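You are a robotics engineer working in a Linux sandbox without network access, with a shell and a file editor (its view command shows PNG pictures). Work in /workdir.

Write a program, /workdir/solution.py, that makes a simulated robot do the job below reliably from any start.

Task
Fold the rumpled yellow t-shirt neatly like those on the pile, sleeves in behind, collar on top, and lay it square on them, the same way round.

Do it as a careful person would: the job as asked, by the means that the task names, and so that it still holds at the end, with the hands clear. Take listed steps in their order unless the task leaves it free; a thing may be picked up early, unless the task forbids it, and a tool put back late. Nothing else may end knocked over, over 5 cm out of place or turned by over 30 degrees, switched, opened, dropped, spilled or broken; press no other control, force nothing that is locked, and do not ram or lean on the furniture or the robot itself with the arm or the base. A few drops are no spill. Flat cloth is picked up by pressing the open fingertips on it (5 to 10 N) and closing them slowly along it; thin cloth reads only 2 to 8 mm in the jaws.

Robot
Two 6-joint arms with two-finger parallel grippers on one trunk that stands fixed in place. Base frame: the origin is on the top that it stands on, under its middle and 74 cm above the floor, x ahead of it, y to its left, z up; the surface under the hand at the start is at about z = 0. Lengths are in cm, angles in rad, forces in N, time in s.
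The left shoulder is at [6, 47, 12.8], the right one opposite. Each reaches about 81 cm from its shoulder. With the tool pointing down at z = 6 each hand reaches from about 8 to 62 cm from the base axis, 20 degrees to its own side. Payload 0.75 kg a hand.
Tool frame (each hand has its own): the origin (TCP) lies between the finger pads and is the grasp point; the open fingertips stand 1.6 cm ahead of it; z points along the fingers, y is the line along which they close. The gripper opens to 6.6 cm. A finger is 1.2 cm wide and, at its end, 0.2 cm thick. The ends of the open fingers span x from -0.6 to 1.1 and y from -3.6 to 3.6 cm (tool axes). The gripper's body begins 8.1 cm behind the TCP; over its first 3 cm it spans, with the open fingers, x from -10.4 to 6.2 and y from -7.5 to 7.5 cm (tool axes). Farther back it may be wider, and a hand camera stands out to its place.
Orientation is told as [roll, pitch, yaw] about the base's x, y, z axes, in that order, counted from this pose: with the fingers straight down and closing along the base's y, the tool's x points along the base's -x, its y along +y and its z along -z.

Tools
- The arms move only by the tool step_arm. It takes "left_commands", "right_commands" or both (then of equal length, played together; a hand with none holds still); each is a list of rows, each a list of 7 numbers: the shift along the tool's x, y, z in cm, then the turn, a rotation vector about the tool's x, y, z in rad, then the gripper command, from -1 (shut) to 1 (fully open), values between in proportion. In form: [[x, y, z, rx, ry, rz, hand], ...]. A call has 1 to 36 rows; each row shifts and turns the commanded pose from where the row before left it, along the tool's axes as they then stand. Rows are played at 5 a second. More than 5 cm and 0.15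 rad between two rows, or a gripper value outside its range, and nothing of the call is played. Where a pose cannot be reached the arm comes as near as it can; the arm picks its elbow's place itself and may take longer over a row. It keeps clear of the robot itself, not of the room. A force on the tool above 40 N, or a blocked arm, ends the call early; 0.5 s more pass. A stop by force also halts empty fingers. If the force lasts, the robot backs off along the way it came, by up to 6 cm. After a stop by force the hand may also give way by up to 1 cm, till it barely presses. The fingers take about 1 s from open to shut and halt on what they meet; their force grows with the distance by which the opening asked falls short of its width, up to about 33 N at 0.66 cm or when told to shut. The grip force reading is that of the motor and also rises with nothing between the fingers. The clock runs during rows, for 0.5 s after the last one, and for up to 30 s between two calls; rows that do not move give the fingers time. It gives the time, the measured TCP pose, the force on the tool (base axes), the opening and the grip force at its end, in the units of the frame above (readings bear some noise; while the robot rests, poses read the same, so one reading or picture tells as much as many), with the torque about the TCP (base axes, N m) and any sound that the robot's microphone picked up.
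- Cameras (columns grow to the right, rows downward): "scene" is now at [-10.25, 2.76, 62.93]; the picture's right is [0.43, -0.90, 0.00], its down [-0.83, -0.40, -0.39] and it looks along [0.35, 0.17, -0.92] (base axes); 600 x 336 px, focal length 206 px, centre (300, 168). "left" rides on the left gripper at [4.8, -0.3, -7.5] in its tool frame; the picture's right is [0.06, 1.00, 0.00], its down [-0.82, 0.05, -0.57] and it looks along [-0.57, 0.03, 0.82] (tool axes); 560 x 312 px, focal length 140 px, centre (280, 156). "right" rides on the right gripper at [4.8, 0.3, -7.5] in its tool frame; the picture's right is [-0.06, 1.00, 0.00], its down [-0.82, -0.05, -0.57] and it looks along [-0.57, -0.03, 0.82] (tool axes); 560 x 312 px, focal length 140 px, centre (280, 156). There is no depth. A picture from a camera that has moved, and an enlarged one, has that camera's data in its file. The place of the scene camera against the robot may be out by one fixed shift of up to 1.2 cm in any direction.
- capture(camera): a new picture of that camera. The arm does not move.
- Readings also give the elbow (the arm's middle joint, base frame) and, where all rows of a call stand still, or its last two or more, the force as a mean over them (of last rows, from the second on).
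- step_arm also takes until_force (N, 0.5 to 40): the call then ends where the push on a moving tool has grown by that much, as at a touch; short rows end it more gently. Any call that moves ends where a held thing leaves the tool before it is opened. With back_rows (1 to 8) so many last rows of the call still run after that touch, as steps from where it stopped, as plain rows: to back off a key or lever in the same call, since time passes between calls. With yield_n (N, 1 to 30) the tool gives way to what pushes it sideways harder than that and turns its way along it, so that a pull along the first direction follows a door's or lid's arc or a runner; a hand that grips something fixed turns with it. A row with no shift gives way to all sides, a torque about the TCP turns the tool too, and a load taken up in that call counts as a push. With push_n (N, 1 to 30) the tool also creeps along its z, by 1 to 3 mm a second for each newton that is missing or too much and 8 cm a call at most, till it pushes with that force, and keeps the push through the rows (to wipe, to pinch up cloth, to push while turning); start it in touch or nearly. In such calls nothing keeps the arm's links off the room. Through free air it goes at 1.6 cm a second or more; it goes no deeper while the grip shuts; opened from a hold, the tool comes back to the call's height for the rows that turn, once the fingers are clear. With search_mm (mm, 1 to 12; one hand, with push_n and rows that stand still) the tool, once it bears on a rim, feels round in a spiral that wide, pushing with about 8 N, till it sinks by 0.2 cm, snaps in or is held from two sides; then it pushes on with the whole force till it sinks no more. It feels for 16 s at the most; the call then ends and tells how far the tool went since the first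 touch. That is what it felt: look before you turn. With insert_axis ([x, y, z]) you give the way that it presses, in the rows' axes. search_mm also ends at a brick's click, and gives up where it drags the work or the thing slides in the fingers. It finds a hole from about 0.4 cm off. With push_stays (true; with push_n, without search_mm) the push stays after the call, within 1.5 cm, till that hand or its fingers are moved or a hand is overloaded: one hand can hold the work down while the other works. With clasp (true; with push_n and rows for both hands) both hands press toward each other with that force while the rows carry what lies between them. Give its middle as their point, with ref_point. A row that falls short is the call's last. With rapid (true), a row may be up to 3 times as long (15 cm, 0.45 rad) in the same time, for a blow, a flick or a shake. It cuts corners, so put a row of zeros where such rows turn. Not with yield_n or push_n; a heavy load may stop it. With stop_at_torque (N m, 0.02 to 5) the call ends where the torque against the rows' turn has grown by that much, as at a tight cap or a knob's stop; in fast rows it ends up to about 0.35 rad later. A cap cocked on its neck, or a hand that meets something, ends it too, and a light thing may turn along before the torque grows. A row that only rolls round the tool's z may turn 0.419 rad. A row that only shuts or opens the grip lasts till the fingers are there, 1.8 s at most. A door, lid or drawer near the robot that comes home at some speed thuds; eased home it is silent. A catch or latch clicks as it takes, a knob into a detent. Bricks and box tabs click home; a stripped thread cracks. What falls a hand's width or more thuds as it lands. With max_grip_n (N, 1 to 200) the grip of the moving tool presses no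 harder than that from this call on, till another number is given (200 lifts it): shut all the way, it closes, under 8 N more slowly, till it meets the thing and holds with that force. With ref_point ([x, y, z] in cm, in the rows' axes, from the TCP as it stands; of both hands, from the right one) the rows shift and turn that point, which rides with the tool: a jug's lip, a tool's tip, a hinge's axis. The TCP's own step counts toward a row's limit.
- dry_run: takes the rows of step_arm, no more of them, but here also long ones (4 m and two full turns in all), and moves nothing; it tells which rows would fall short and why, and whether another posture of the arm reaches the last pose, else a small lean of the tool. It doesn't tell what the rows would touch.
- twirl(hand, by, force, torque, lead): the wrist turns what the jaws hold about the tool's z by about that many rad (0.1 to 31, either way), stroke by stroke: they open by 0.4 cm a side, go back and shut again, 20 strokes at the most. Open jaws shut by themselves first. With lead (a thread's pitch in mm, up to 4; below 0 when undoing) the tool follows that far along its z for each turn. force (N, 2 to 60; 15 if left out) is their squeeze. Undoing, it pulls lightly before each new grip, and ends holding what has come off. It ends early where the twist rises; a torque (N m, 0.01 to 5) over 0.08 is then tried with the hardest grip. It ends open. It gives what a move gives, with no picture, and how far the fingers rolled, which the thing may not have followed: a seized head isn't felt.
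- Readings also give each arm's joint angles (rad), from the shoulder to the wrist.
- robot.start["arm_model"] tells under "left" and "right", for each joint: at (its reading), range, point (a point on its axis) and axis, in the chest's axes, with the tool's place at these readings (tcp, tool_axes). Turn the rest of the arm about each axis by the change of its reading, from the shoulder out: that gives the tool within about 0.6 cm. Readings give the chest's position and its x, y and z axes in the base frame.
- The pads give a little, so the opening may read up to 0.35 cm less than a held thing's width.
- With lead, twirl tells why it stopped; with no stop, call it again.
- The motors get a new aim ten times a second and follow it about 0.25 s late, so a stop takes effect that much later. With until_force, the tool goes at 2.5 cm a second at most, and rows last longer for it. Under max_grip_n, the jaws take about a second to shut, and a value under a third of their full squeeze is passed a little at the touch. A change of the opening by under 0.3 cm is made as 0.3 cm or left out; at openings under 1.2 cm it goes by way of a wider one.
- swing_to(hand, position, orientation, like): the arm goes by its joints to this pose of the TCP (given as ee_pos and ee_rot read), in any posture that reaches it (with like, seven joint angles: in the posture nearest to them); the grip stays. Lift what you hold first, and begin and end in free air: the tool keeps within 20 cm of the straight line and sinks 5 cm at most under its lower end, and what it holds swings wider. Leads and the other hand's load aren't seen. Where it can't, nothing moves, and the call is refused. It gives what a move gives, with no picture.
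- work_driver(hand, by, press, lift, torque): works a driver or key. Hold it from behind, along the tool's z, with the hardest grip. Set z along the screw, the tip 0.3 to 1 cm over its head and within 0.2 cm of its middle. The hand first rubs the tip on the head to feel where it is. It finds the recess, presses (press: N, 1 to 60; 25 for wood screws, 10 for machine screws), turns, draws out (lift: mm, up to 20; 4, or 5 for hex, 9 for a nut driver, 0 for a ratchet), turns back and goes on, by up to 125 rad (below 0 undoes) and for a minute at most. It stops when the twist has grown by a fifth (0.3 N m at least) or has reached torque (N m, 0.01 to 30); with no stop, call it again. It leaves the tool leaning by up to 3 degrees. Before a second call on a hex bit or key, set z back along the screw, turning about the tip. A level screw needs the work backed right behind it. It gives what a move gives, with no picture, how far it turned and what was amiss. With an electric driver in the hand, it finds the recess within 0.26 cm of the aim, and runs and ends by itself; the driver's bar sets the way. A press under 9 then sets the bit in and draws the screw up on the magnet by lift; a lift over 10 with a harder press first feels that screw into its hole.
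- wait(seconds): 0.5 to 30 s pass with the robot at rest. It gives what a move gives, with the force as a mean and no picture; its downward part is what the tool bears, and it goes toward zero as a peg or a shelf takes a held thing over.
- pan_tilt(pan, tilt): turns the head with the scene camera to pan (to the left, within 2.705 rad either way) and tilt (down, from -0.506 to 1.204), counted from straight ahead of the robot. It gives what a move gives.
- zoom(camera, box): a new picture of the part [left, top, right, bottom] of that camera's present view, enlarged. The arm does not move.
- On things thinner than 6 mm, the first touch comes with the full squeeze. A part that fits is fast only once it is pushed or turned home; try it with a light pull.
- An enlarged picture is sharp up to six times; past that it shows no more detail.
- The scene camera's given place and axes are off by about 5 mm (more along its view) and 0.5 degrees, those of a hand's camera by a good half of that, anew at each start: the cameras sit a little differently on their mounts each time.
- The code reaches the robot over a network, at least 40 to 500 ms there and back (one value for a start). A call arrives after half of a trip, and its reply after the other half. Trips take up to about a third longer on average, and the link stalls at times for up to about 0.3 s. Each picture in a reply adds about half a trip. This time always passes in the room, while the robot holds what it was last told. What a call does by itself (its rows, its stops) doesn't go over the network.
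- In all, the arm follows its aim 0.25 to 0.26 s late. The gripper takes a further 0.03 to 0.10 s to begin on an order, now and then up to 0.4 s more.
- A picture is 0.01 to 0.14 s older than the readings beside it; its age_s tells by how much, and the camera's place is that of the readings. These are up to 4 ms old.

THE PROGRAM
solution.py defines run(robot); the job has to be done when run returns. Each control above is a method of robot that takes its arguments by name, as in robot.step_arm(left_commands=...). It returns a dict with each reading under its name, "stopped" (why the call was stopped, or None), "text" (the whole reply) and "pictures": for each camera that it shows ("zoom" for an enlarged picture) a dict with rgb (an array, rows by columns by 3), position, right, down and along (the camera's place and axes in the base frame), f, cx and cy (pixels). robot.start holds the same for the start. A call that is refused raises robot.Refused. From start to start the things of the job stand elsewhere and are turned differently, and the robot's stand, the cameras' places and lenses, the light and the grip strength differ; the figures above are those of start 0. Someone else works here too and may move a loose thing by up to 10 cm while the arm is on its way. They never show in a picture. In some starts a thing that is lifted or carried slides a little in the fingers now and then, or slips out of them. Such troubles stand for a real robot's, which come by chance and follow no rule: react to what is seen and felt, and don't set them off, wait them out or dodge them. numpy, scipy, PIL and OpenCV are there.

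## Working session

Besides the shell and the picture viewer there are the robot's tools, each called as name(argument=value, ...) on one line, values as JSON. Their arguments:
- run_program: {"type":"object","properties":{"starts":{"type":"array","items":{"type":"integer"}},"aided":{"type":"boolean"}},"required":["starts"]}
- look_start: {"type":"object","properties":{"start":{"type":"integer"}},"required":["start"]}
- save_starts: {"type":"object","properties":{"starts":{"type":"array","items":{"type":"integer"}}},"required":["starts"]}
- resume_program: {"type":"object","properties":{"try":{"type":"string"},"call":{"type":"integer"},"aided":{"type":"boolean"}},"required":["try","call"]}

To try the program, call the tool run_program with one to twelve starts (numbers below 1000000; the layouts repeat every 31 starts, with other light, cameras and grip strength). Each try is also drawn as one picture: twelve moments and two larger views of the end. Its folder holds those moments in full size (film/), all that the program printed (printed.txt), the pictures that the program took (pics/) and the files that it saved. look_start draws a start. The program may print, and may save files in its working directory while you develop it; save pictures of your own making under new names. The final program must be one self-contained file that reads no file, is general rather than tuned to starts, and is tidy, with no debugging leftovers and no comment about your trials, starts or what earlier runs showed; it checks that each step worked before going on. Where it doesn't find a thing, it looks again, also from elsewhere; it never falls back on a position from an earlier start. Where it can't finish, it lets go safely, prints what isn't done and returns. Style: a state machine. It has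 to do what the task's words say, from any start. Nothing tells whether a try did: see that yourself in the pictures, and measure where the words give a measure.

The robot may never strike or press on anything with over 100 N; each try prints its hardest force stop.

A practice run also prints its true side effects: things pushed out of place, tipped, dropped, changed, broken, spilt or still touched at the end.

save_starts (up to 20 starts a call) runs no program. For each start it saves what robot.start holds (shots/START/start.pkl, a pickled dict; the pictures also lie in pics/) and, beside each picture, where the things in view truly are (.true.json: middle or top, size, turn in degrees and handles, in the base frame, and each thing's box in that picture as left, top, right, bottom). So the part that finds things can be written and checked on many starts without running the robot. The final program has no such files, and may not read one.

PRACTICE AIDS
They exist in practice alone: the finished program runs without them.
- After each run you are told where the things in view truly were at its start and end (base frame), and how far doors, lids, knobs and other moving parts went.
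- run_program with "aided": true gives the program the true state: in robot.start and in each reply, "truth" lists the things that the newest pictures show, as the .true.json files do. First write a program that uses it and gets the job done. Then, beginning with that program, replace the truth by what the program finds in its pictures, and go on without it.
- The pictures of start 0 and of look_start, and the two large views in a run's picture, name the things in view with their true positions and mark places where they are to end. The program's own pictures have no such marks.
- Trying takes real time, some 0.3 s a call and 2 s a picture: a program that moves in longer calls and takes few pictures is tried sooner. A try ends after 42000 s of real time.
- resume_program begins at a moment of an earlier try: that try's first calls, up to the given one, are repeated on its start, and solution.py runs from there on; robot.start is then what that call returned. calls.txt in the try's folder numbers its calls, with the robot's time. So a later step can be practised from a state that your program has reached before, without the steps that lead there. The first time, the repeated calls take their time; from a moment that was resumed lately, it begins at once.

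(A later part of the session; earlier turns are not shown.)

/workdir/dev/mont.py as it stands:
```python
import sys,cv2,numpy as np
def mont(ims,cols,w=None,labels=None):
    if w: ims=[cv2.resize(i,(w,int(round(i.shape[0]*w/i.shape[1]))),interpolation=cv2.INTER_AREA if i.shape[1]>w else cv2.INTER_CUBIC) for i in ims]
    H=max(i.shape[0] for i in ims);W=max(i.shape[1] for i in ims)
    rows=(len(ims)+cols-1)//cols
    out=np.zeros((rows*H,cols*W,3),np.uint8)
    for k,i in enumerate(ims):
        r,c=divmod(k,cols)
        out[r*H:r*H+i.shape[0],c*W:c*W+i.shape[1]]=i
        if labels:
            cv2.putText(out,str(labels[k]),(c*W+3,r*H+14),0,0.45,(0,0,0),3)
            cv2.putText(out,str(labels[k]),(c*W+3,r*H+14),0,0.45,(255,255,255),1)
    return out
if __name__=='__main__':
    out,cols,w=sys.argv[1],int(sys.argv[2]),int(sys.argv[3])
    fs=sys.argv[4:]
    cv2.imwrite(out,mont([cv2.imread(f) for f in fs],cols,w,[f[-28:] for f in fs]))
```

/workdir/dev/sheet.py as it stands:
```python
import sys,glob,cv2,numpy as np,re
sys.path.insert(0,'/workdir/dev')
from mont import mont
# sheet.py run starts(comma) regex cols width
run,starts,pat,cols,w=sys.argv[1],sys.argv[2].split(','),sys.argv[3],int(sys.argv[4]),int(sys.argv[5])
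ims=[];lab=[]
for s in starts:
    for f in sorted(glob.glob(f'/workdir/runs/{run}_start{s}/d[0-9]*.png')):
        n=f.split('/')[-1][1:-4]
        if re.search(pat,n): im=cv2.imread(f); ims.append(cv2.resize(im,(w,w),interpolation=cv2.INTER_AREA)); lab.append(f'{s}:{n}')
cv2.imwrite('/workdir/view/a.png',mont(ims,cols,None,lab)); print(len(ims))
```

```bash
cd /workdir; for s in 93 95 97 100 106 109 112 121 123 96 111; do echo "== $s"; grep -A1 -E "look area.*\| len" runs/031_start$s/log.txt | grep -v '^--' | sed -E -e 's/.*look area [0-9]+ print [0-9]+ \| //' -e 's/hem\(r[^)]*\) //' -e 's/ r [0-9.]+ b [-0-9.]+//g' -e 's/own .*top/top/' -e 's/ +truth +/   T /' | paste - - | cut -c1-250; done
```

```text
== 93
len 41.9 top 1.8 side-1(8.3..6.9) side1(8.7..7.4) print [  0.7 -13.1] wr 3	   T neck (0.1 -0.2 0.2) top 2.6 open 0.45 corners (8.5 0.4 0.8) (-8.6 -1.7 0.9) (-7.3 -40.8 1.2) (6.2 -40.9 0.5)
len 21.1 top 1.4 side-1(9.5..8.5) side1(8.6..7.6) print [ -0.5 -11.9] wr 0	   T neck (0.3 0.4 0.2) top 4.1 open 0.26 corners (8.8 0.3 0.9) (-8.3 -0.2 0.9) (-8.2 -20.6 1.6) (6.2 -21.3 1.7)
len 21.1 top 1.6 side-1(8.6..7.5) side1(9.5..8.5) print [  0.3 -11.9] wr 0	   T neck (0.7 0.5 0.2) top 3.7 open 0.25 corners (9.4 0.6 1.3) (-8.0 -0.7 1.0) (-7.2 -20.4 1.6) (7.4 -21.0 1.7)
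== 95
len 43.0 top 1.5 side-1(9.0..8.1) side1(8.8..8.0) print [  0.3 -14.3] wr 0	   T neck (-0.1 -0.1 0.2) top 2.4 open 0.49 corners (9.0 -0.9 0.8) (-8.1 -0.4 1.1) (-8.0 -42.1 0.2) (8.4 -42.1 2.0)
len 22.8 top 1.3 side-1(9.0..8.8) side1(9.1..8.8) print [  0.5 -13.5] wr 0	   T neck (-0.3 0.3 0.5) top 3.6 open 0.28 corners (8.4 -0.0 1.0) (-8.3 0.2 1.5) (-8.2 -21.2 1.4) (7.8 -21.9 0.7)
len 22.9 top 1.4 side-1(9.0..8.5) side1(9.1..8.6) print [  0.4 -13.5] wr 0	   T neck (-0.2 0.4 0.4) top 3.7 open 0.28 corners (8.8 -0.4 0.1) (-8.4 0.2 1.4) (-8.2 -21.1 1.5) (7.6 -21.9 0.9)
== 97
len 42.0 top 1.8 side-1(8.4..7.9) side1(8.4..7.9) print [  0.4 -12.7] wr 0	   T neck (0.3 -0.0 0.2) top 2.4 open 0.48 corners (9.1 -1.0 0.6) (-8.2 -0.3 1.0) (-8.0 -41.0 0.2) (8.7 -41.1 1.0)
len 22.3 top 1.4 side-1(9.7..9.2) side1(7.8..7.3) print [ -0.7 -12.5] wr 0	   T neck (-1.1 0.0 0.2) top 3.6 open 0.27 corners (7.8 -0.9 0.7) (-9.2 0.1 1.2) (-9.7 -20.9 1.4) (6.7 -21.7 0.8)
== 100
len 41.5 top 2.0 side-1(10.6..9.7) side1(8.6..7.7) print [ -1.  -12.6] wr 2	   T neck (0.5 -0.2 0.2) top 2.7 open 0.52 corners (-10.1 -0.2 1.3) (-9.7 -40.6 1.3) (6.6 -41.6 0.2) (9.0 -0.5 0.9)
len 21.5 top 1.5 side-1(13.2..12.0) side1(8.7..7.5) print [ -1.6 -12.3] wr 1	   T neck (0.8 -0.4 0.2) top 3.8 open 0.31 corners (-10.0 0.3 0.9) (-10.5 -21.2 2.0) (7.5 -20.8 1.3) (9.3 -1.4 0.8)
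== 106
len 41.9 top 2.7 side-1(10.9..10.3) side1(6.9..6.3) print [ -1.4 -12. ] wr 1	   T neck (-2.6 -0.2 0.2) top 3.4 open 0.49 corners (5.8 0.3 1.6) (-11.0 -1.1 2.8) (-9.7 -41.5 1.2) (4.8 -40.2 0.3)
len 41.8 top 2.3 side-1(9.1..9.2) side1(8.9..9.0) print [ -0.7 -12. ] wr 5	   T neck (-1.3 0.0 0.2) top 3.8 open 0.52 corners (8.4 -0.5 1.2) (-9.9 -0.8 3.0) (-9.6 -40.3 0.7) (8.3 -40.8 1.1)
len 22.1 top 1.6 side-1(9.8..9.0) side1(9.9..9.0) print [  0.  -11.4] wr 0	   T neck (-0.6 0.5 0.2) top 3.9 open 0.3 corners (9.3 -0.4 1.6) (-9.4 -0.1 2.6) (-9.2 -21.2 1.6) (8.6 -21.3 0.9)
== 109
len 42.6 top 1.2 side-1(8.9..7.3) side1(9.3..7.6) print [  0.1 -13.1] wr 0	   T neck (-0.2 -0.0 0.2) top 2.9 open 0.49 corners (9.6 -0.5 0.5) (-8.2 -0.4 0.4) (-8.1 -41.0 1.1) (7.2 -40.8 0.2)
len 22.8 top 1.3 side-1(9.6..8.1) side1(10.0..8.5) print [  0.7 -12.5] wr 0	   T neck (0.2 0.4 0.2) top 3.9 open 0.29 corners (10.3 -0.3 0.3) (-9.3 -1.0 0.4) (-8.4 -21.3 1.7) (8.3 -21.3 0.7)
== 112
len 42.4 top 0.9 side-1(9.4..7.4) side1(11.2..9.1) print [ -0.6 -13.6] wr 0	   T neck (0.2 -0.4 0.2) top 2.4 open 0.53 corners (-8.4 -1.1 1.3) (-7.2 -42.0 1.3) (7.9 -43.0 0.3) (11.0 -1.6 1.3)
len 42.1 top 1.2 side-1(8.5..6.5) side1(10.4..8.3) print [ -0.4 -13.9] wr 8	   T neck (0.1 -0.4 0.2) top 2.4 open 0.48 corners (-8.8 -1.2 1.1) (-6.6 -42.0 0.7) (7.2 -42.1 0.9) (10.1 -0.8 1.1)
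len 22.0 top 1.1 side-1(9.5..8.5) side1(9.9..9.0) print [ -1.1 -13.5] wr 0	   T neck (0.3 -0.2 0.2) top 3.5 open 0.28 corners (-8.5 -0.2 0.9) (-7.3 -21.6 2.5) (9.1 -21.9 1.8) (10.3 -1.1 0.9)
== 121
len 41.6 top 1.2 side-1(10.7..10.6) side1(7.4..7.3) print [  0.4 -13.3] wr 3	   T neck (-0.1 -0.5 0.2) top 2.9 open 0.52 corners (7.8 -0.7 0.2) (-11.6 -2.3 0.9) (-10.5 -41.4 1.2) (5.4 -42.0 0.2)
len 41.6 top 1.7 side-1(8.4..8.3) side1(6.0..5.9) print [ -0. -12.] wr 0	   T neck (0.5 -0.3 0.2) top 4.4 open 0.42 corners (5.9 1.0 0.4) (-7.9 -0.5 1.5) (-6.5 -41.3 0.2) (5.7 -41.8 0.5)
len 42.3 top 1.7 side-1(7.5..6.0) side1(10.1..8.6) print [  0.4 -12.6] wr 1	   T neck (0.9 -0.5 0.2) top 4.1 open 0.45 corners (8.8 -1.5 0.6) (-7.6 -1.4 2.2) (-5.3 -42.1 0.4) (5.8 -42.2 1.2)
len 20.8 top 1.8 side-1(9.5..8.6) side1(9.7..8.8) print [ -1.7 -12.1] wr 2	   T neck (0.5 -0.0 0.2) top 6.1 open 0.26 corners (9.6 -2.8 0.8) (-8.0 0.2 1.8) (-8.3 -20.6 1.2) (8.4 -20.5 1.6)
len 21.1 top 1.7 side-1(9.1..8.4) side1(10.0..9.3) print [ -1.5 -12.4] wr 2	   T neck (0.9 -0.1 0.2) top 5.8 open 0.27 corners (9.9 -2.7 0.9) (-7.6 0.1 1.8) (-7.9 -20.1 1.7) (9.2 -20.4 1.7)
len 21.1 top 1.8 side-1(9.1..8.3) side1(10.1..9.4) print [ -1.4 -12.3] wr 2	   T neck (0.9 -0.1 0.2) top 5.8 open 0.27 corners (10.0 -2.6 0.9) (-7.6 0.1 1.8) (-7.9 -19.9 0.7) (9.2 -20.4 1.7)
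len 21.2 top 1.8 side-1(9.1..8.3) side1(10.1..9.4) print [ -1.4 -12.3] wr 2	   T neck (0.9 -0.1 0.2) top 5.8 open 0.27 corners (10.0 -2.6 0.9) (-7.6 0.1 1.8) (-7.9 -19.9 0.7) (9.2 -20.4 1.7)
== 123
len 41.9 top 1.7 side-1(11.1..10.4) side1(7.9..7.2) print [  0.5 -12.7] wr 1	   T neck (-1.1 -0.5 0.2) top 4.4 open 0.51 corners (7.5 -0.8 1.3) (-9.7 -1.9 0.9) (-10.1 -40.9 1.2) (7.6 -41.1 0.6)
len 20.9 top 1.7 side-1(13.3..12.6) side1(6.9..6.1) print [ -0.9 -11.8] wr 0	   T neck (-2.7 0.3 0.2) top 4.6 open 0.28 corners (6.1 -0.5 0.8) (-11.3 -1.0 0.9) (-12.6 -20.3 1.4) (5.8 -21.0 0.6)
== 96
len 42.9 top 1.6 side-1(9.0..6.8) side1(11.4..9.2) print [  0.1 -14.4] wr 0	   T neck (-0.2 -0.7 0.2) top 2.3 open 0.52 corners (11.6 -1.6 0.9) (-9.1 -2.1 0.9) (-7.0 -43.2 0.9) (8.8 -41.5 1.3)
len 43.0 top 1.5 side-1(8.5..6.6) side1(10.7..8.8) print [ -0.4 -14.4] wr 1	   T neck (-0.2 -0.7 0.2) top 2.4 open 0.49 corners (8.2 -0.6 1.7) (-8.0 -1.7 0.8) (-7.4 -42.7 1.3) (8.0 -42.5 0.9)
len 22.9 top 1.5 side-1(9.4..9.1) side1(10.6..10.3) print [ -1.4 -14.6] wr 3	   T neck (-0.2 -0.6 0.2) top 3.4 open 0.29 corners (9.6 -1.1 1.1) (-8.0 -1.1 0.7) (-7.4 -22.2 2.1) (9.7 -21.0 1.5)
len 22.0 top 1.7 side-1(9.2..8.5) side1(11.3..10.7) print [ -0.6 -14. ] wr 4	   T neck (0.0 -0.5 0.2) top 3.8 open 0.28 corners (10.2 -0.8 1.3) (-7.8 -1.6 0.8) (-7.0 -21.5 2.4) (10.2 -20.7 1.6)
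len 22.0 top 1.5 side-1(9.3..8.8) side1(10.6..10.1) print [ -0.8 -14.1] wr 4	   T neck (0.1 -0.6 0.2) top 3.7 open 0.28 corners (10.2 -1.1 1.0) (-7.7 -1.3 0.9) (-7.1 -21.7 2.5) (10.1 -20.2 1.4)
len 22.1 top 1.8 side-1(9.5..8.7) side1(10.6..9.9) print [ -0.6 -14.2] wr 2	   T neck (-0.2 -0.5 0.2) top 3.5 open 0.28 corners (9.7 -0.7 1.1) (-8.1 -1.6 0.9) (-6.9 -22.0 2.6) (10.4 -20.2 1.6)
len 22.0 top 1.8 side-1(9.8..9.1) side1(10.2..9.5) print [ -0.9 -14.1] wr 1	   T neck (-0.7 -0.5 0.2) top 3.5 open 0.29 corners (9.3 -0.5 1.1) (-8.6 -1.5 0.9) (-7.3 -21.9 2.6) (10.1 -20.0 1.7)
== 111
len 42.0 top 1.1 side-1(9.2..8.2) side1(10.2..9.1) print [  0.1 -12.8] wr 0	   T neck (-0.1 -0.6 0.2) top 2.6 open 0.52 corners (10.2 -1.9 0.9) (-6.6 0.4 1.3) (-7.6 -41.9 0.7) (9.2 -40.9 0.7)
len 22.4 top 1.5 side-1(10.0..10.1) side1(9.0..9.2) print [ -1.4 -13.8] wr 0	   T neck (-1.0 -0.5 0.2) top 4.4 open 0.29 corners (9.4 -2.3 1.2) (-8.4 0.1 0.7) (-9.0 -21.6 1.8) (9.0 -21.6 2.8)
len 22.2 top 1.5 side-1(9.8..9.4) side1(9.5..9.1) print [ -0.7 -13.8] wr 0	   T neck (-0.9 -0.5 0.2) top 4.0 open 0.29 corners (9.5 -2.3 1.1) (-8.2 -0.1 1.0) (-8.3 -21.8 1.9) (9.7 -21.6 1.1)
len 22.2 top 1.5 side-1(10.2..9.6) side1(9.3..8.7) print [ -0.9 -13.8] wr 0	   T neck (-1.0 -0.5 0.2) top 4.0 open 0.29 corners (9.4 -2.3 1.1) (-8.2 0.1 1.1) (-8.6 -21.7 1.9) (9.7 -21.8 1.1)
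```

```bash
cd /workdir; ls runs/031_start100 runs/031_start123 | grep '^d'; python dev/sheet.py 031 93,95,97,100,106,109,112,121,123,96,111 'look_fold_in_half' 6 300
```

```text
d01_look_shake_out.png
d02_look_lay_by_shoulders.png
d03_look_fold_sides.png
d04_fan.png
d05_look_fold_in_half.png
d06_look_lay_by_shoulders.png
d07_look_lay_by_shoulders.png
d08_look_lay_by_hem.png
d09_look_lay_by_shoulders.png
d10_look_shake_out.png
d11_look_give_up.png
d01_look_shake_out.png
d02_look_lay_by_shoulders.png
d03_look_fold_sides.png
d04_fan.png
d05_look_fold_in_half.png
d06_look_lay_on_pile.png
d07_held.png
d08_held.png
d09_held.png
d10_held.png
d11_held.png
d12_end.png
d13_look_lay_by_shoulders.png
d14_look_give_up.png
11
```

```bash
cd /workdir; python - <<'E'
import sys,glob,cv2,numpy as np
sys.path.insert(0,'dev')
from mont import mont
ims=[];lab=[]
for s in (95,97,109,100,123,106,112,96):
    fs=sorted(glob.glob(f'runs/031_start{s}/d[0-9]*.png'))
    k=[i for i,f in enumerate(fs) if 'fold_in_half' in f][0]
    for f in fs[k:k+2]:
        im=cv2.imread(f); ims.append(cv2.resize(im,(390,390),interpolation=cv2.INTER_AREA)); lab.append(f'{s}:{f.split("/")[-1][1:-4]}')
cv2.imwrite('view/a.png',mont(ims,4,None,lab))
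E
```

```text
(no output)
```

View /workdir/view/a.png

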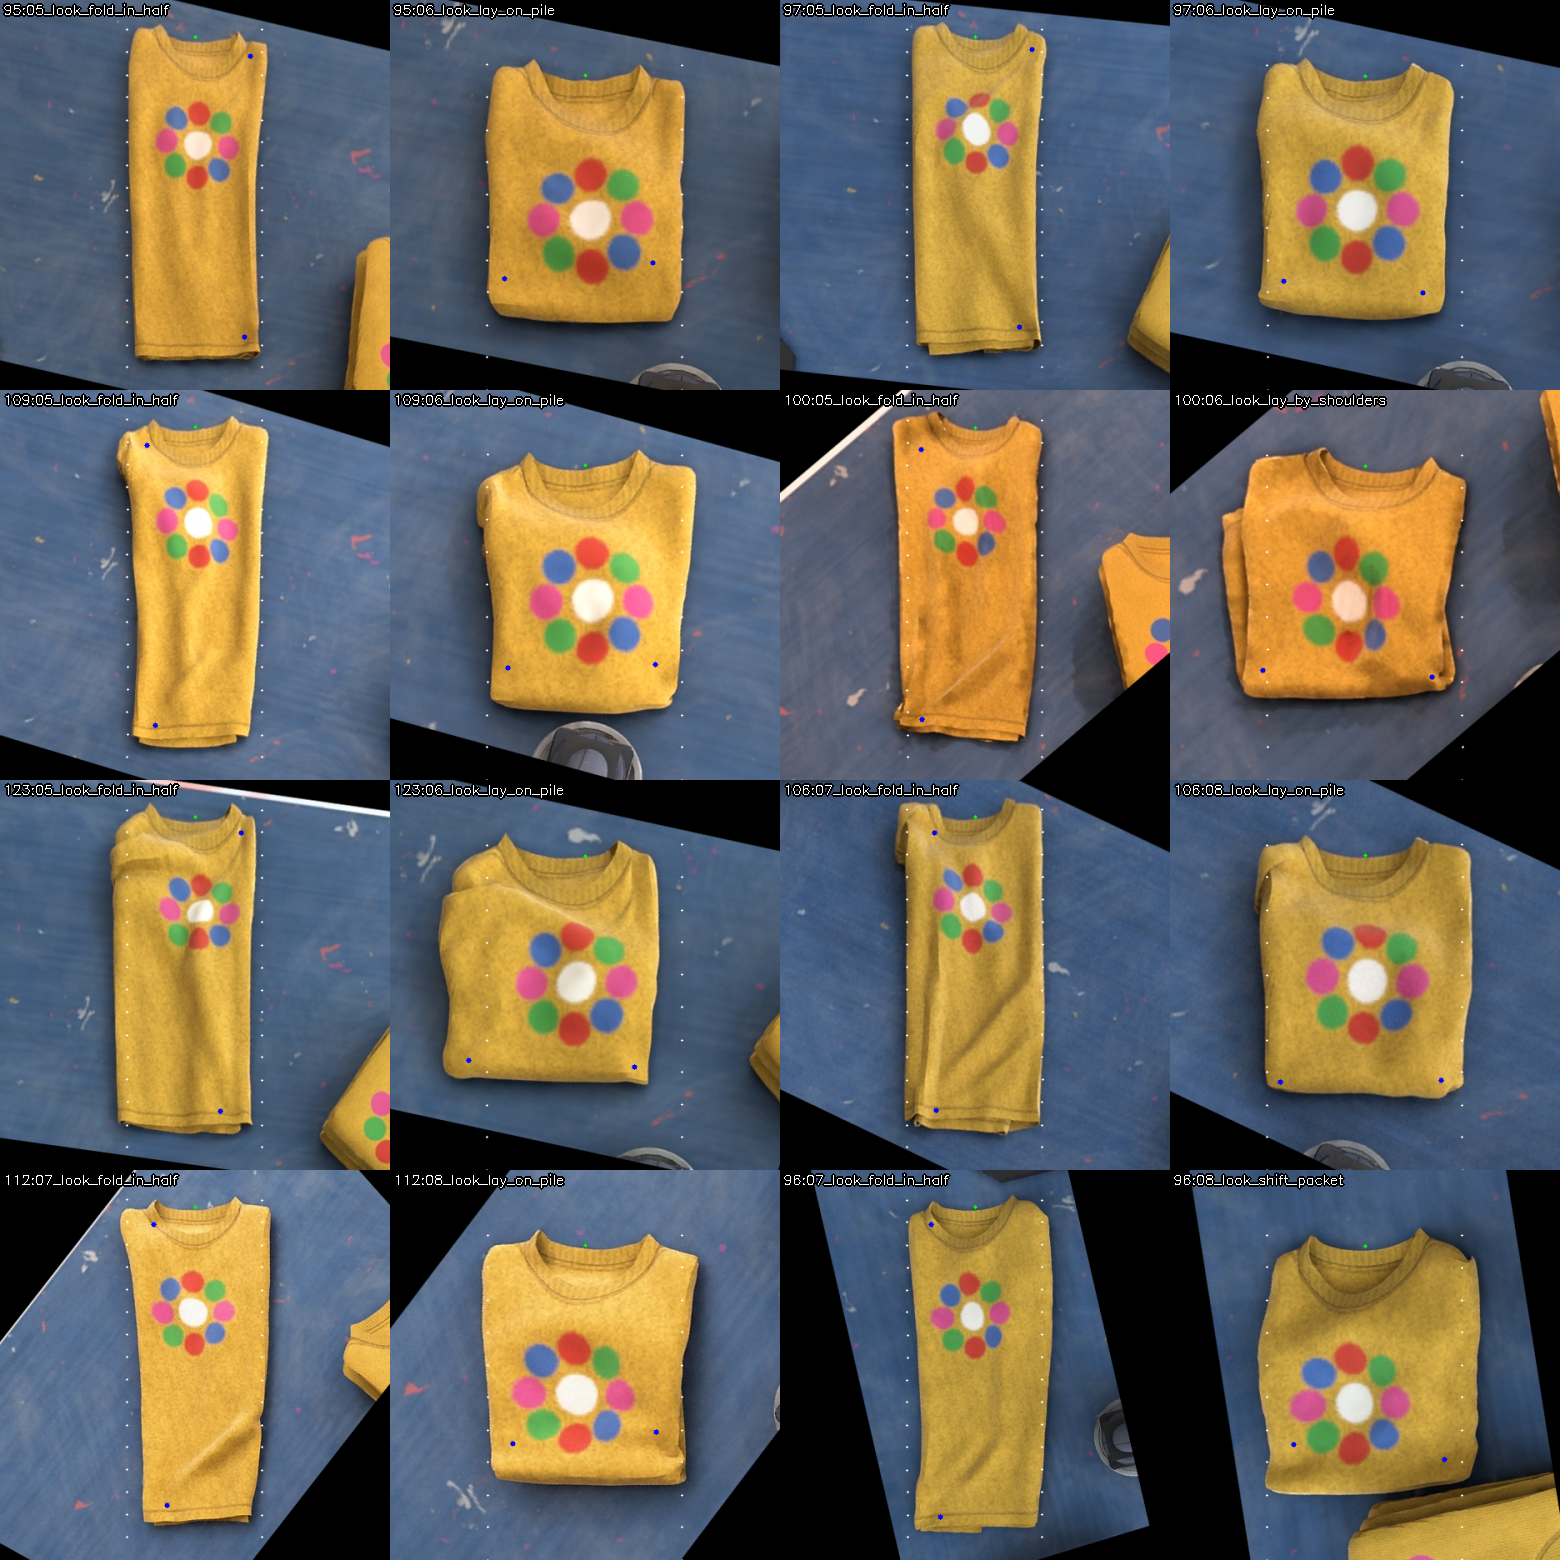

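```bash
cd /workdir; for s in 93 95 97 106 109 112 121 123 96 111; do echo "== $s"; awk '/LAY_ON_PILE$|SHIFT_PACKET$/{f=1} /look area|CHECK_PILE/{f=0} f&&/press|TEXT|SETBACK|plan/{print}' runs/031_start$s/log.txt | cut -c1-260 | head -14; done
```

```text
== 93
   plan [2.0, 86.6] 2.7 droop 0.00 ['left'] {'l': [(17, 32), (17, 32)]} 0.0s
     press l r=30 tilt=32 z5.5 F3>z4.0 F3>z1.3 F4>z1.2 F21>z1.2 F12>z1.2 F11>z1.0 F4 e[0.  0.4] W0.71 13s
   plan [0.0, 4.0, 10.0, 20.0] 12.4 droop 0.65 [] {'l': ['sw0', '46/-30/-6', '46/-30/0', '32/-0/-6'], 'r': ['sw12', '60/-30/-0', '46/-30/-6', '32/-0/-6']} 1.0s
   TEXT 150 stopped in row 2 (left hand): the held thing left the tool; the commanded pose is now the measured one
     press l r=26 tilt=32 z5.1 F3>z3.6 F3>z1.3 F3>z1.2 F15>z1.2 F13>z0.9 F4>z0.9 F4 e[-0.4  0.3] W0.68 16s
     press r r=62 tilt=32 z4.7 F3>z3.2 F3>z0.9 F3>z0.7 F14>z0.7 F12>z0.5 F5>z0.2 F8 e[-0.3 -0.3] W0.68 14s
== 95
   plan [0.0, 4.0, 10.0, 20.0] 10.4 droop 0.65 [] {'l': ['sw0', '46/-30/-6', '60/-30/-6', '32/-0/-6'], 'r': ['sw0', '46/-30/-6', '46/-30/-6', '32/-0/-6']} 0.9s
   TEXT 96 stopped in row 2 (left hand): the force on the tool passed its limit at 47 N (the readings are from after the stop); the commanded pose is now the measured one
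     press l r=33 tilt=32 z4.9 F3>z3.4 F3>z1.2 F4>z1.0 F12>z1.0 F16>z0.7 F4 18s
   SETBACK [96] 174s/6039 l [11.5 16.6  0.5] w1.72 q[ 1.4 -0.1  2.5 -0.2  0.3 -1.4] | r [ 32.8 -47.   23.9] w2.16 q[ 0.  -0.3  1.8  0.   1.6 -0.3]
   plan [0.0, 4.0, 10.0, 20.0] 10.4 droop 0.65 [] {'l': ['sw0', '46/-30/-6', '60/-30/-6', '32/0/-6'], 'r': ['sw0', '46/-30/-6', '46/-30/-6', '32/-0/-6']} 0.9s
     press l r=33 tilt=32 z5.1 F2>z3.6 F3>z1.2 F4>z1.0 F10>z1.0 F14>z0.8 F3>z0.6 F3 e[-0.1  0.5] W0.84 18s
   TEXT 121 stopped in row 7 (right hand): the held thing left the tool; the commanded pose is now the measured one
     press r r=54 tilt=32 z4.6 F3>z3.0 F3>z1.5 F14>z1.5 F12>z1.4 F5>z1.3 F3 e[ 0.2 -0.4] W0.86 14s
== 97
   plan [0.0, 4.0, 10.0, 20.0] 15.2 droop 0.65 [] {'l': ['sw12', '46/-30/-6', '74/-15/6', '32/-0/-6'], 'r': ['sw0', '46/-30/-0', '46/-30/-6', '32/-0/-6']} 0.9s
   TEXT 106 stopped in row 2 (left hand): the held thing left the tool; the commanded pose is now the measured one
     press l r=31 tilt=32 z4.8 F2>z3.4 F4>z1.2 F4>z1.1 F13>z1.1 F14>z0.9 F3>z0.8 F1 e[-0.4  0.3] W0.68 22s
     press r r=56 tilt=32 z4.8 F3>z3.4 F2>z1.2 F13>z1.2 F13>z1.0 F6>z0.9 F6 e[-0.1 -0.5] W0.65 16s
== 106
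   plan [0.0, 4.0, 10.0, 20.0] 24.7 droop 0.65 [] {'l': ['sw-12', '46/-30/-6', '60/-45/-6', '74/0/-12'], 'r': ['sw-12', '46/-30/-6', '46/-15/-0', '32/-0/-6']} 1.2s
     press l r=39 tilt=32 z5.2 F4>z3.8 F4>z1.2 F5>z1.1 F16>z1.1 F9>z0.8 F4>z0.9 F7 e[-0.4  0.3] W0.76 14s
     press r r=48 tilt=32 z5.5 F3>z4.0 F3>z1.0 F4>z0.9 F17>z0.9 F12>z0.5 F4>z0.3 F5 e[-0.1 -0.4] W0.76 14s
   TEXT 135 left hand out of reach, approached as far as the arm can: row 5 (row 5: joint 6 at its end (1 is at the shoulder); short by 0.7 cm and 0.0 rad)
   TEXT 136 left hand out of reach, approached as far as the arm can: row 1 (row 1: joint 6 at its end (1 is at the shoulder); short by 2.2 cm and 0.035 rad)
   TEXT 137 left hand out of reach, approached as far as the arm can: row 1 (row 1: joint 6 at its end (1 is at the shoulder); short by 3.0 cm and 0.035 rad)
   TEXT 138 left hand out of reach, approached as far as the arm can: row 1 (row 1: joint 6 at its end (1 is at the shoulder); short by 3.6 cm and 0.035 rad)
   TEXT 139 left hand out of reach, approached as far as the arm can: row 1 (row 1: joint 6 at its end (1 is at the shoulder); short by 4.3 cm and 0.035 rad)
   TEXT 140 left hand out of reach, approached as far as the arm can: row 1 (row 1: joint 6 at its end (1 is at the shoulder); short by 4.4 cm and 0.035 rad)
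   SETBACK [140] 218s/8843 l [ 18.9 -27.9  10. ] w4.02 q[ 1.4  0.9  1.  -1.6  0.1  3. ] | r [ 27.9 -44.1  13.1] w3.96 q[-0.3 -0.1  2.1  0.4  1.6 -0.8]
== 109
   plan [0.0, 4.0, 10.0, 20.0] 33.5 droop 0.27 [] {'l': ['sw12', '46/-15/-6', '88/-0/24', '60/0/0'], 'r': ['sw0', '46/-15/-6', '46/-15/-6', '32/-15/-6']} 1.1s
     press l r=40 tilt=32 z5.0 F2>z3.4 F5>z1.4 F13>z1.4 F11>z1.2 F5>z0.9 F6 e[0.2 0.8] W0.80 16s
     press r r=46 tilt=32 z4.7 F3>z3.3 F3>z1.5 F15>z1.5 F10>z1.3 F6>z1.4 F8 e[ 0.5 -0.4] W0.68 14s
== 112
   plan [0.0, 4.0, 10.0, 20.0] 17.6 droop 0.65 [] {'l': ['sw0', '60/-30/0', '60/-30/-6', '32/-0/-12'], 'r': ['sw0', '32/-30/-6', '32/-30/-0', '32/15/-6']} 1.1s
     press l r=33 tilt=32 z5.2 F3>z3.7 F3>z1.2 F3>z0.9 F9>z0.9 F11>z0.7 F6>z0.4 F9 e[0.  0.2] W0.66 18s
   TEXT 126 stopped in row 2 (right hand): the held thing left the tool; the commanded pose is now the measured one
     press r r=59 tilt=32 z4.2 F2>z2.8 F2>z1.1 F7>z1.1 F16>z0.8 F3>z1.0 F4 e[-1.   0.1] W0.70 17s
== 121
   plan [0.0, 4.0, 10.0, 20.0] 10.3 droop 0.65 [] {'l': ['sw0', '46/-30/-6', '46/-30/-6', '32/0/-6'], 'r': ['sw0', '60/-30/-6', '46/-30/-6', '32/-0/-6']} 1.1s
   TEXT 169 stopped in row 4 (left hand): the force on the tool passed its limit at 59 N (the readings are from after the stop); the commanded pose is now the measured one
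     press l r=31 tilt=32 z5.2 F3>z3.8 F4>z1.1 F2>z0.8 F4>z0.8 F20>z0.8 F4>z0.3 F2>z0.1 F3>z0.1 F16>z0.1 F14 19s
   SETBACK [169] 279s/9507 l [ 9.2 21.   0.2] w5.51 q[ 1.5 -0.1  2.4 -0.   0.7 -1.3] | r [ 32.8 -46.8  24. ] w2.16 q[ 0.  -0.3  1.8 -0.   1.6 -0.2]
   plan [0.0, 4.0, 10.0, 20.0] 10.2 droop 0.65 [] {'l': ['sw0', '46/-30/-6', '46/-30/-6', '32/0/-6'], 'r': ['sw0', '46/-30/-0', '46/-30/-6', '32/0/-6']} 0.9s
   TEXT 188 stopped in row 4 (left hand): the force on the tool passed its limit at 52 N (the readings are from after the stop); the commanded pose is now the measured one
     press l r=30 tilt=32 z5.1 F3>z3.6 F3>z1.2 F4>z0.9 F4>z0.7 F9>z0.7 F17>z0.5 F1 15s
   SETBACK [188] 304s/9822 l [ 9.2 22.1  0.2] w5.18 q[ 1.5 -0.1  2.5 -0.1  0.7 -1.3] | r [ 32.9 -46.9  23.6] w3.53 q[ 0.  -0.3  1.8 -0.   1.6  0. ]
   plan [0.0, 4.0, 10.0, 20.0] 10.2 droop 0.65 [] {'l': ['sw0', '32/-30/-6', '32/-30/-6', '32/-0/-6'], 'r': ['sw0', '46/-30/-0', '46/-30/-6', '32/-0/-6']} 1.2s
   TEXT 206 stopped in row 4 (left hand): the force on the tool passed its limit at 56 N (the readings are from after the stop); the commanded pose is now the measured one
     press l r=29 tilt=32 z5.4 F4>z3.7 F3>z1.2 F3>z0.8 F3>z0.7 F17>z0.7 F13>z0.4 F-0 12s
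   SETBACK [206] 326s/10096 l [ 9.2 22.   0.3] w5.36 q[ 1.5 -0.1  2.5 -0.1  0.7  1.8] | r [ 32.9 -46.9  23.6] w3.53 q[ 0.  -0.3  1.8 -0.   1.6 -0. ]
   plan [0.0, 4.0, 10.0, 20.0] 10.1 droop 0.65 [] {'l': ['sw0', '46/-30/-6', '46/-30/-6', '32/0/-6'], 'r': ['sw0', '46/-30/-0', '46/-30/-6', '32/0/-6']} 0.9s
   TEXT 225 stopped in row 4 (left hand): the force on the tool passed its limit at 63 N (the readings are from after the stop); the commanded pose is now the measured one
== 123
   plan [0.0, 4.0, 10.0, 20.0] 13.6 droop 0.42 [] {'l': ['sw12', '46/-15/-6', '74/-15/6', '32/-0/-6'], 'r': ['sw12', '46/-15/-0', '46/-15/-12', '32/-0/-6']} 1.1s
   TEXT 94 stopped in row 2 (left hand): the held thing left the tool; the commanded pose is now the measured one
     press l r=31 tilt=32 z5.1 F3>z3.5 F3>z1.3 F3>z1.0 F4>z0.9 F17>z0.9 F11>z0.7 F4>z0.7 F4 e[-0.4  0.3] W0.68 19s
     press r r=55 tilt=32 z4.4 F3>z2.7 F3>z0.9 F3>z0.9 F15>z0.9 F12>z0.8 F6>z0.5 F7 e[ 0.2 -0.4] W0.80 16s
== 96
   plan [22.4, 26.4] 2.2 droop 0.00 ['right'] {'r': [(69, 32), (69, 32)]} 0.1s
     press r r=53 tilt=32 z5.1 F2>z3.6 F3>z1.1 F9>z1.1 F14>z0.9 F9>z1.1 F10 e[0.1 0.2] W0.99 18s
   plan [7.6, 24.7] 1.5 droop 0.00 ['left'] {'l': [(-104, 32), (-104, 32)]} 0.0s
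     press l r=51 tilt=32 z4.8 F3>z3.2 F4>z1.1 F3>z1.1 F16>z1.1 F12>z0.8 F7>z0.4 F7 e[-0.8  0.3] W0.29 15s
   plan [0.0, 4.0, 10.0, 20.0] 25.7 droop 0.65 [] {'l': ['sw12', '60/-30/-0', '32/-30/-12', '32/15/-6'], 'r': ['sw-12', '32/-30/-6', '60/-15/6', '32/-0/-6']} 1.3s
     press l r=47 tilt=32 z5.0 F3>z3.6 F2>z1.1 F9>z1.1 F13>z0.7 F5>z0.7 F10 e[0.1 0.2] W0.46 14s
   plan [0.0, 4.0, 10.0, 20.0] 26.5 droop 0.65 [] {'l': ['sw12', '46/-15/6', '32/-30/-12', '32/15/-6'], 'r': ['sw-12', '32/-30/-6', '60/-15/6', '32/-0/-6']} 1.3s
     press l r=45 tilt=32 z5.2 F4>z3.6 F4>z1.1 F6>z1.1 F16>z0.7 F3>z0.7 F11 e[-0.8 -0.6] W0.42 14s
== 111
   plan [0.0, 4.0, 10.0, 20.0] 42.0 droop 0.65 [] {'l': ['sw12', '46/-15/-0', '32/-45/-12', '32/15/-6'], 'r': ['sw0', '32/-30/-6', '74/-45/-6', '32/15/-6']} 1.1s
     press l r=44 tilt=32 z5.2 F3>z3.7 F4>z1.1 F3>z0.9 F12>z0.9 F14>z0.7 F6>z1.3 F15 e[-0.8 -0.8] W0.54 15s
   plan [9.1, 34.4] 2.4 droop 0.00 ['left'] {'l': [(-122, 32), (-122, 32)]} 0.0s
     press l r=49 tilt=32 z5.3 F3>z3.8 F3>z1.0 F4>z0.9 F15>z0.9 F11>z0.8 F9>z1.3 F12 e[-0.5 -0.3] W0.93 14s
   TEXT 238 left hand out of reach, approached as far as the arm can: row 1 (row 1: the arm would meet the robot's body; short by 0.4 cm and 0.0 rad)
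   TEXT 239 left hand out of reach, approached as far as the arm can: row 1 (row 1: the arm would meet the robot's body; short by 2.2 cm and 0.017 rad)
   TEXT 240 left hand out of reach, approached as far as the arm can: row 1 (row 1: the arm would meet the robot's body; short by 3.7 cm and 0.017 rad)
   TEXT 241 left hand out of reach, approached as far as the arm can: row 1 (row 1: the arm would meet the robot's body; short by 4.8 cm and 0.017 rad)
   TEXT 242 left hand out of reach, approached as far as the arm can: row 1 (row 1: the arm would meet the robot's body; short by 4.9 cm and 0.017 rad)
   SETBACK [242] 393s/12070 l [14.1  2.1  1.8] w3.96 q[ 1.6  0.4  1.9 -0.8  0.8  0. ] | r [ 32.7 -46.8  23.5] w2.16 q[-0.  -0.3  1.8  0.   1.7  1.5]
   plan [0.0, 4.0, 10.0, 20.0] 43.4 droop 0.65 [] {'l': ['sw24', '32/-15/6', '32/-30/-12', '32/15/-0'], 'r': ['sw0', '32/-30/-6', '74/-45/-6', '32/15/-6']} 1.3s
     press l r=41 tilt=32 z5.0 F3>z3.4 F3>z1.1 F3>z1.0 F14>z1.0 F14>z0.5 F7>z1.3 F18 e[-0.8 -0.7] W0.78 14s
     press r r=55 tilt=32 z4.3 F2>z2.8 F3>z1.1 F8>z1.0 F13>z0.7 F9>z0.7 F12 e[ 0.4 -0.1] W0.72 13s
   TEXT 272 left hand out of reach, approached as far as the arm can: row 4 (row 4: the arm would meet the robot's body; short by 1.4 cm and 0.07 rad)
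```

```bash
cd /workdir; python dev/sheet.py 031 96,111 '^(0[7-9]|1[0-9])_' 5 310; sed -n '/FOLD_IN_HALF$/,$p' runs/031_start96/log.txt | grep -vE 'truth|carry' | cut -c1-250 | head -40
```

```text
18
[105] 189s/7769 FOLD_IN_HALF
   plan [0.0] 4.0 [] {'l': [(177, 15), (177, 48), (177, 24)], 'r': [(-13, 10), (-13, 12), (-13, 24)]} 0.2s
     press l r=58 tilt=15 z2.6 F4>z0.4 F12>z0.4 F7 e[0.4 0.4] W0.65>z1.8 F-2 e[0.3 0.8] W0.63 12s
     press r r=38 tilt=10 z3.3 F3>z0.6 F15>z0.6 F9 e[ 0. -0.] W0.57>z2.4 F-4 e[-0.6 -0.8] W0.57 12s
     laid [114] 209s/8770 l err[-0.1  0.4  0.4] w0.47 | r err[-0.1 -0.   0. ] w0.55
   find_pile err 0.11 shift 1.1
   packet State.SHIFT_PACKET stay 41.2 {'left': (22.4, array([14.,  0.])), 'right': (26.4, array([-6. ,  4.8]))}
[119] 217s/9071 look area 432 print 63 | len 22.9 top 1.5 hem(r 0.04 s 0.00) side-1(9.4..9.1 r 0.41 b 0.4) side1(10.6..10.3 r 0.11 b 0.1) print [ -1.4 -14.6] wr 3
[119] 217s/9071 SHIFT_PACKET
   plan [22.4, 26.4] 2.2 droop 0.00 ['right'] {'r': [(69, 32), (69, 32)]} 0.1s
     press r r=53 tilt=32 z5.1 F2>z3.6 F3>z1.1 F9>z1.1 F14>z0.9 F9>z1.1 F10 e[0.1 0.2] W0.99 18s
   packet State.SHIFT_PACKET stay 13.0 {'left': (7.6, array([3. , 2.4])), 'right': (24.7, array([-3. ,  2.4]))}
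[135] 244s/9866 look area 432 print 58 | len 22.0 top 1.7 hem(r 0.11 s 0.04) side-1(9.2..8.5 r 0.36 b 0.6) side1(11.3..10.7 r 0.07 b 0.1) print [ -0.6 -14. ] wr 4
[135] 244s/9866 SHIFT_PACKET
   plan [7.6, 24.7] 1.5 droop 0.00 ['left'] {'l': [(-104, 32), (-104, 32)]} 0.0s
     press l r=51 tilt=32 z4.8 F3>z3.2 F4>z1.1 F3>z1.1 F16>z1.1 F12>z0.8 F7>z0.4 F7 e[-0.8  0.3] W0.29 15s
   packet State.LAY_ON_PILE stay 13.5 {'left': (7.3, array([4. , 3.2])), 'right': (25.2, array([-3. ,  2.4]))}
[148] 266s/10305 look area 422 print 57 | len 22.0 top 1.5 hem(r 0.16 s 0.06) side-1(9.3..8.8 r 0.29 b 0.5) side1(10.6..10.1 r 0.35 b 0.4) print [ -0.8 -14.1] wr 4
[148] 266s/10305 LAY_ON_PILE
   plan [0.0, 4.0, 10.0, 20.0] 25.7 droop 0.65 [] {'l': ['sw12', '60/-30/-0', '32/-30/-12', '32/15/-6'], 'r': ['sw-12', '32/-30/-6', '60/-15/6', '32/-0/-6']} 1.3s
     press l r=47 tilt=32 z5.0 F3>z3.6 F2>z1.1 F9>z1.1 F13>z0.7 F5>z0.7 F10 e[0.1 0.2] W0.46 14s
   packet State.LAY_ON_PILE stay 12.0 {'left': (9.0, array([3. , 1.8])), 'right': (15.2, array([-3. ,  2.4]))}
[159] 288s/10677 look area 426 print 59 | len 22.1 top 1.8 hem(r 0.13 s 0.09) side-1(9.5..8.7 r 0.29 b 0.4) side1(10.6..9.9 r 0.35 b 0.9) print [ -0.6 -14.2] wr 2
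[159] 288s/10677 LAY_ON_PILE
   plan [0.0, 4.0, 10.0, 20.0] 26.5 droop 0.65 [] {'l': ['sw12', '46/-15/6', '32/-30/-12', '32/15/-6'], 'r': ['sw-12', '32/-30/-6', '60/-15/6', '32/-0/-6']} 1.3s
     press l r=45 tilt=32 z5.2 F4>z3.6 F4>z1.1 F6>z1.1 F16>z0.7 F3>z0.7 F11 e[-0.8 -0.6] W0.42 14s
   packet None stay 14.5 {'left': (18.7, array([3. , 1.2])), 'right': (15.3, array([-3. ,  2.4]))}
     side 1: no len 21.1 side(r 1.56 s -0.34) hem(r 2.76 s 0.07) print 5.4 wr 1 shoulder -2.4
     side -1: no len 22.6 side(r 1.09 s 0.29) hem(r 1.54 s -0.24) print -6.0 wr 0 shoulder -1.4
[170] 309s/10929 look area 424 print 59 | len 22.0 top 1.8 hem(r 0.12 s 0.09) side-1(9.8..9.1 r 0.28 b 0.4) side1(10.2..9.5 r 0.37 b 1.0) print [ -0.9 -14.1] wr 1
[170] 309s/10929 GIVE_UP
Not done: the shirt does not lie neatly folded on the pile.
FINISHED [170] 309s/10929 setbacks 0
```

View /workdir/view/a.png

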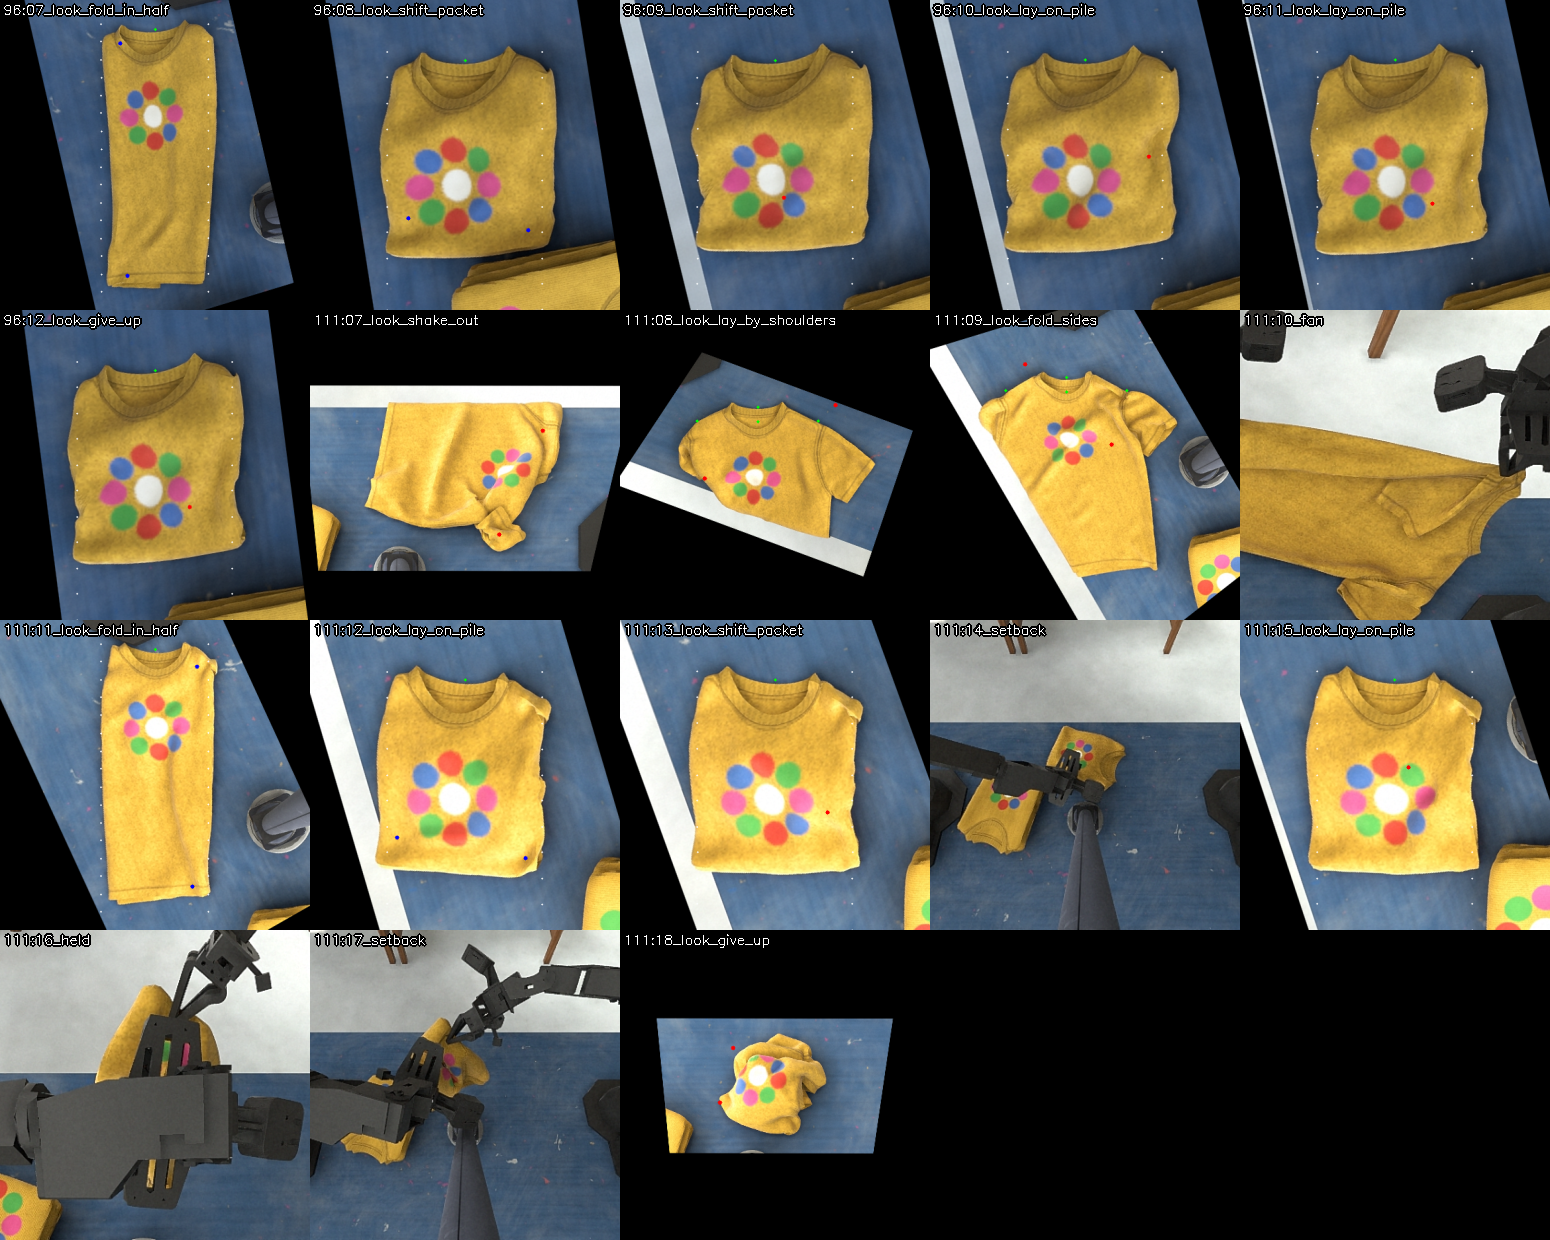

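```bash
cd /workdir; cat dev/fk.py; grep -h -B1 -A3 "robot's body" runs/0[23]*_start*/log.txt | grep -E "SETBACK" | cut -c1-220; grep -l "robot's body" runs/0[123]*_start*/log.txt; sed -n '/\[2[45][0-9]\].*LAY_ON_PILE$/,$p' runs/031_start111/log.txt | grep -v truth | cut -c1-240 | head -20
```

```text
import sys,pickle; sys.path.insert(0,'/workdir/dev')
from sol import *
ST=pickle.load(open('/workdir/shots/0/start.pkl','rb')); M=ST['arm_model']
def fk(side,q):
    m=M[side]; J=[dict(at=a,point=p,axis=x) for a,p,x in zip(m['at'],m['point'],m['axis'])]; q=list(q)
    if len(q)==6: q.insert(2,0.)
    R=np.eye(3); t=np.zeros(3); pts=[]
    for j,a in zip(J,q):
        p=np.array(j['point']); Q=turn(np.array(j['axis'])*(a-j['at'])); pts.append(R@p+t+(0,0,12.8)); t=t+R@(p-Q@p); R=R@Q
    A=R@np.array(m['tool_axes']).T
    return R@m['tcp']+t+(0,0,12.8)+A@FINGERTIP,A,pts
if __name__=='__main__':
    np.set_printoptions(precision=1,suppress=True)
    print(M['left'].keys())
    for q,tip in(([1.7,.3,1.2,-.2,.8,-1.],(.6,-13.4,24)),([1.9,.2,1.6,-.6,1.5,1.6],(6,7,18.1)),([1.9,.1,1.6,-.6,1.5,1.6],(5.7,7.1,18.1))):
        p,A,pts=fk('left',q); p=np.array(tip); hull=p+GRIPPER_HULL@A.T; _,_,_,fa=arm_posture('left',p,A); arm=p-HAND*A[:,2]-fa*np.array([[0],[9],[18]])
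        print(p,A[:,2],'hull',post_distance(hull),'arm',post_distance(arm),arm[0],pts[-2])
   SETBACK [35] 191s/884 l [ 12.9 -21.7   7.8] w2.48 q[ 1.6  0.9  0.7 -0.7  1.   0.3] | r [ 15.2 -29.9   8.1] w2.52 q[ 0.3 -0.7  2.8  0.8  1.  -2.1]
   SETBACK [242] 393s/12070 l [14.1  2.1  1.8] w3.96 q[ 1.6  0.4  1.9 -0.8  0.8  0. ] | r [ 32.7 -46.8  23.5] w2.16 q[-0.  -0.3  1.8  0.   1.7  1.5]
   SETBACK [274] 438s/13087 l [ 9.6  7.9 24.3] w0.60 q[ 1.9  0.2  1.5 -0.8  1.7 -0.2] | r [15.   3.7 24. ] w0.63 q[ 1.2  0.   1.7  0.7  0.7 -0. ]
runs/012_start10/log.txt
runs/012_start18/log.txt
runs/015_start5/log.txt
runs/019_start25/log.txt
runs/020_start25/log.txt
runs/031_start111/log.txt
runs/031_start112/log.txt
[252] 405s/12154 LAY_ON_PILE
   plan [0.0, 4.0, 10.0, 20.0] 43.4 droop 0.65 [] {'l': ['sw24', '32/-15/6', '32/-30/-12', '32/15/-0'], 'r': ['sw0', '32/-30/-6', '74/-45/-6', '32/15/-6']} 1.3s
     press l r=41 tilt=32 z5.0 F3>z3.4 F3>z1.1 F3>z1.0 F14>z1.0 F14>z0.5 F7>z1.3 F18 e[-0.8 -0.7] W0.78 14s
     press r r=55 tilt=32 z4.3 F2>z2.8 F3>z1.1 F8>z1.0 F13>z0.7 F9>z0.7 F12 e[ 0.4 -0.1] W0.72 13s
     carry [269] 435s/12980 l [13.8  1.  23.4] lag[ 0.2  0.1 -0.8] w0.60 q[ 1.7  0.6  0.8 -0.7  2.  -0.2] | r [25.3 -3.  22.2] lag[-0.1 -0.  -2. ] w0.66 q[ 0.9  0.2  1.5  0.8  1.3 -0.6]
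   find_pile err 0.19 shift 0.0
     costs [0. 1. 0. 6.]
   TEXT 272 left hand out of reach, approached as far as the arm can: row 4 (row 4: the arm would meet the robot's body; short by 1.4 cm and 0.07 rad)
   TEXT 273 left hand out of reach, approached as far as the arm can: row 1 (row 1: the arm would meet the robot's body; short by 3.8 cm and 0.14 rad)
   TEXT 274 left hand out of reach, approached as far as the arm can: row 1 (row 1: the arm would meet the robot's body; short by 4.8 cm and 0.14 rad)
   SETBACK [274] 438s/13087 l [ 9.6  7.9 24.3] w0.60 q[ 1.9  0.2  1.5 -0.8  1.7 -0.2] | r [15.   3.7 24. ] w0.63 q[ 1.2  0.   1.7  0.7  0.7 -0. ]
lay_on_pile: a hand fell short of its pose
[275] 438s/13090 RECOVER
[285] 455s/13469 CHECK_PILE
[289] 455s/13485 look area 281 print 50 collar 0.44 none hems []
[289] 455s/13485 GIVE_UP
Not done: the shirt does not lie neatly folded on the pile.
FINISHED [289] 455s/13485 setbacks 3
```

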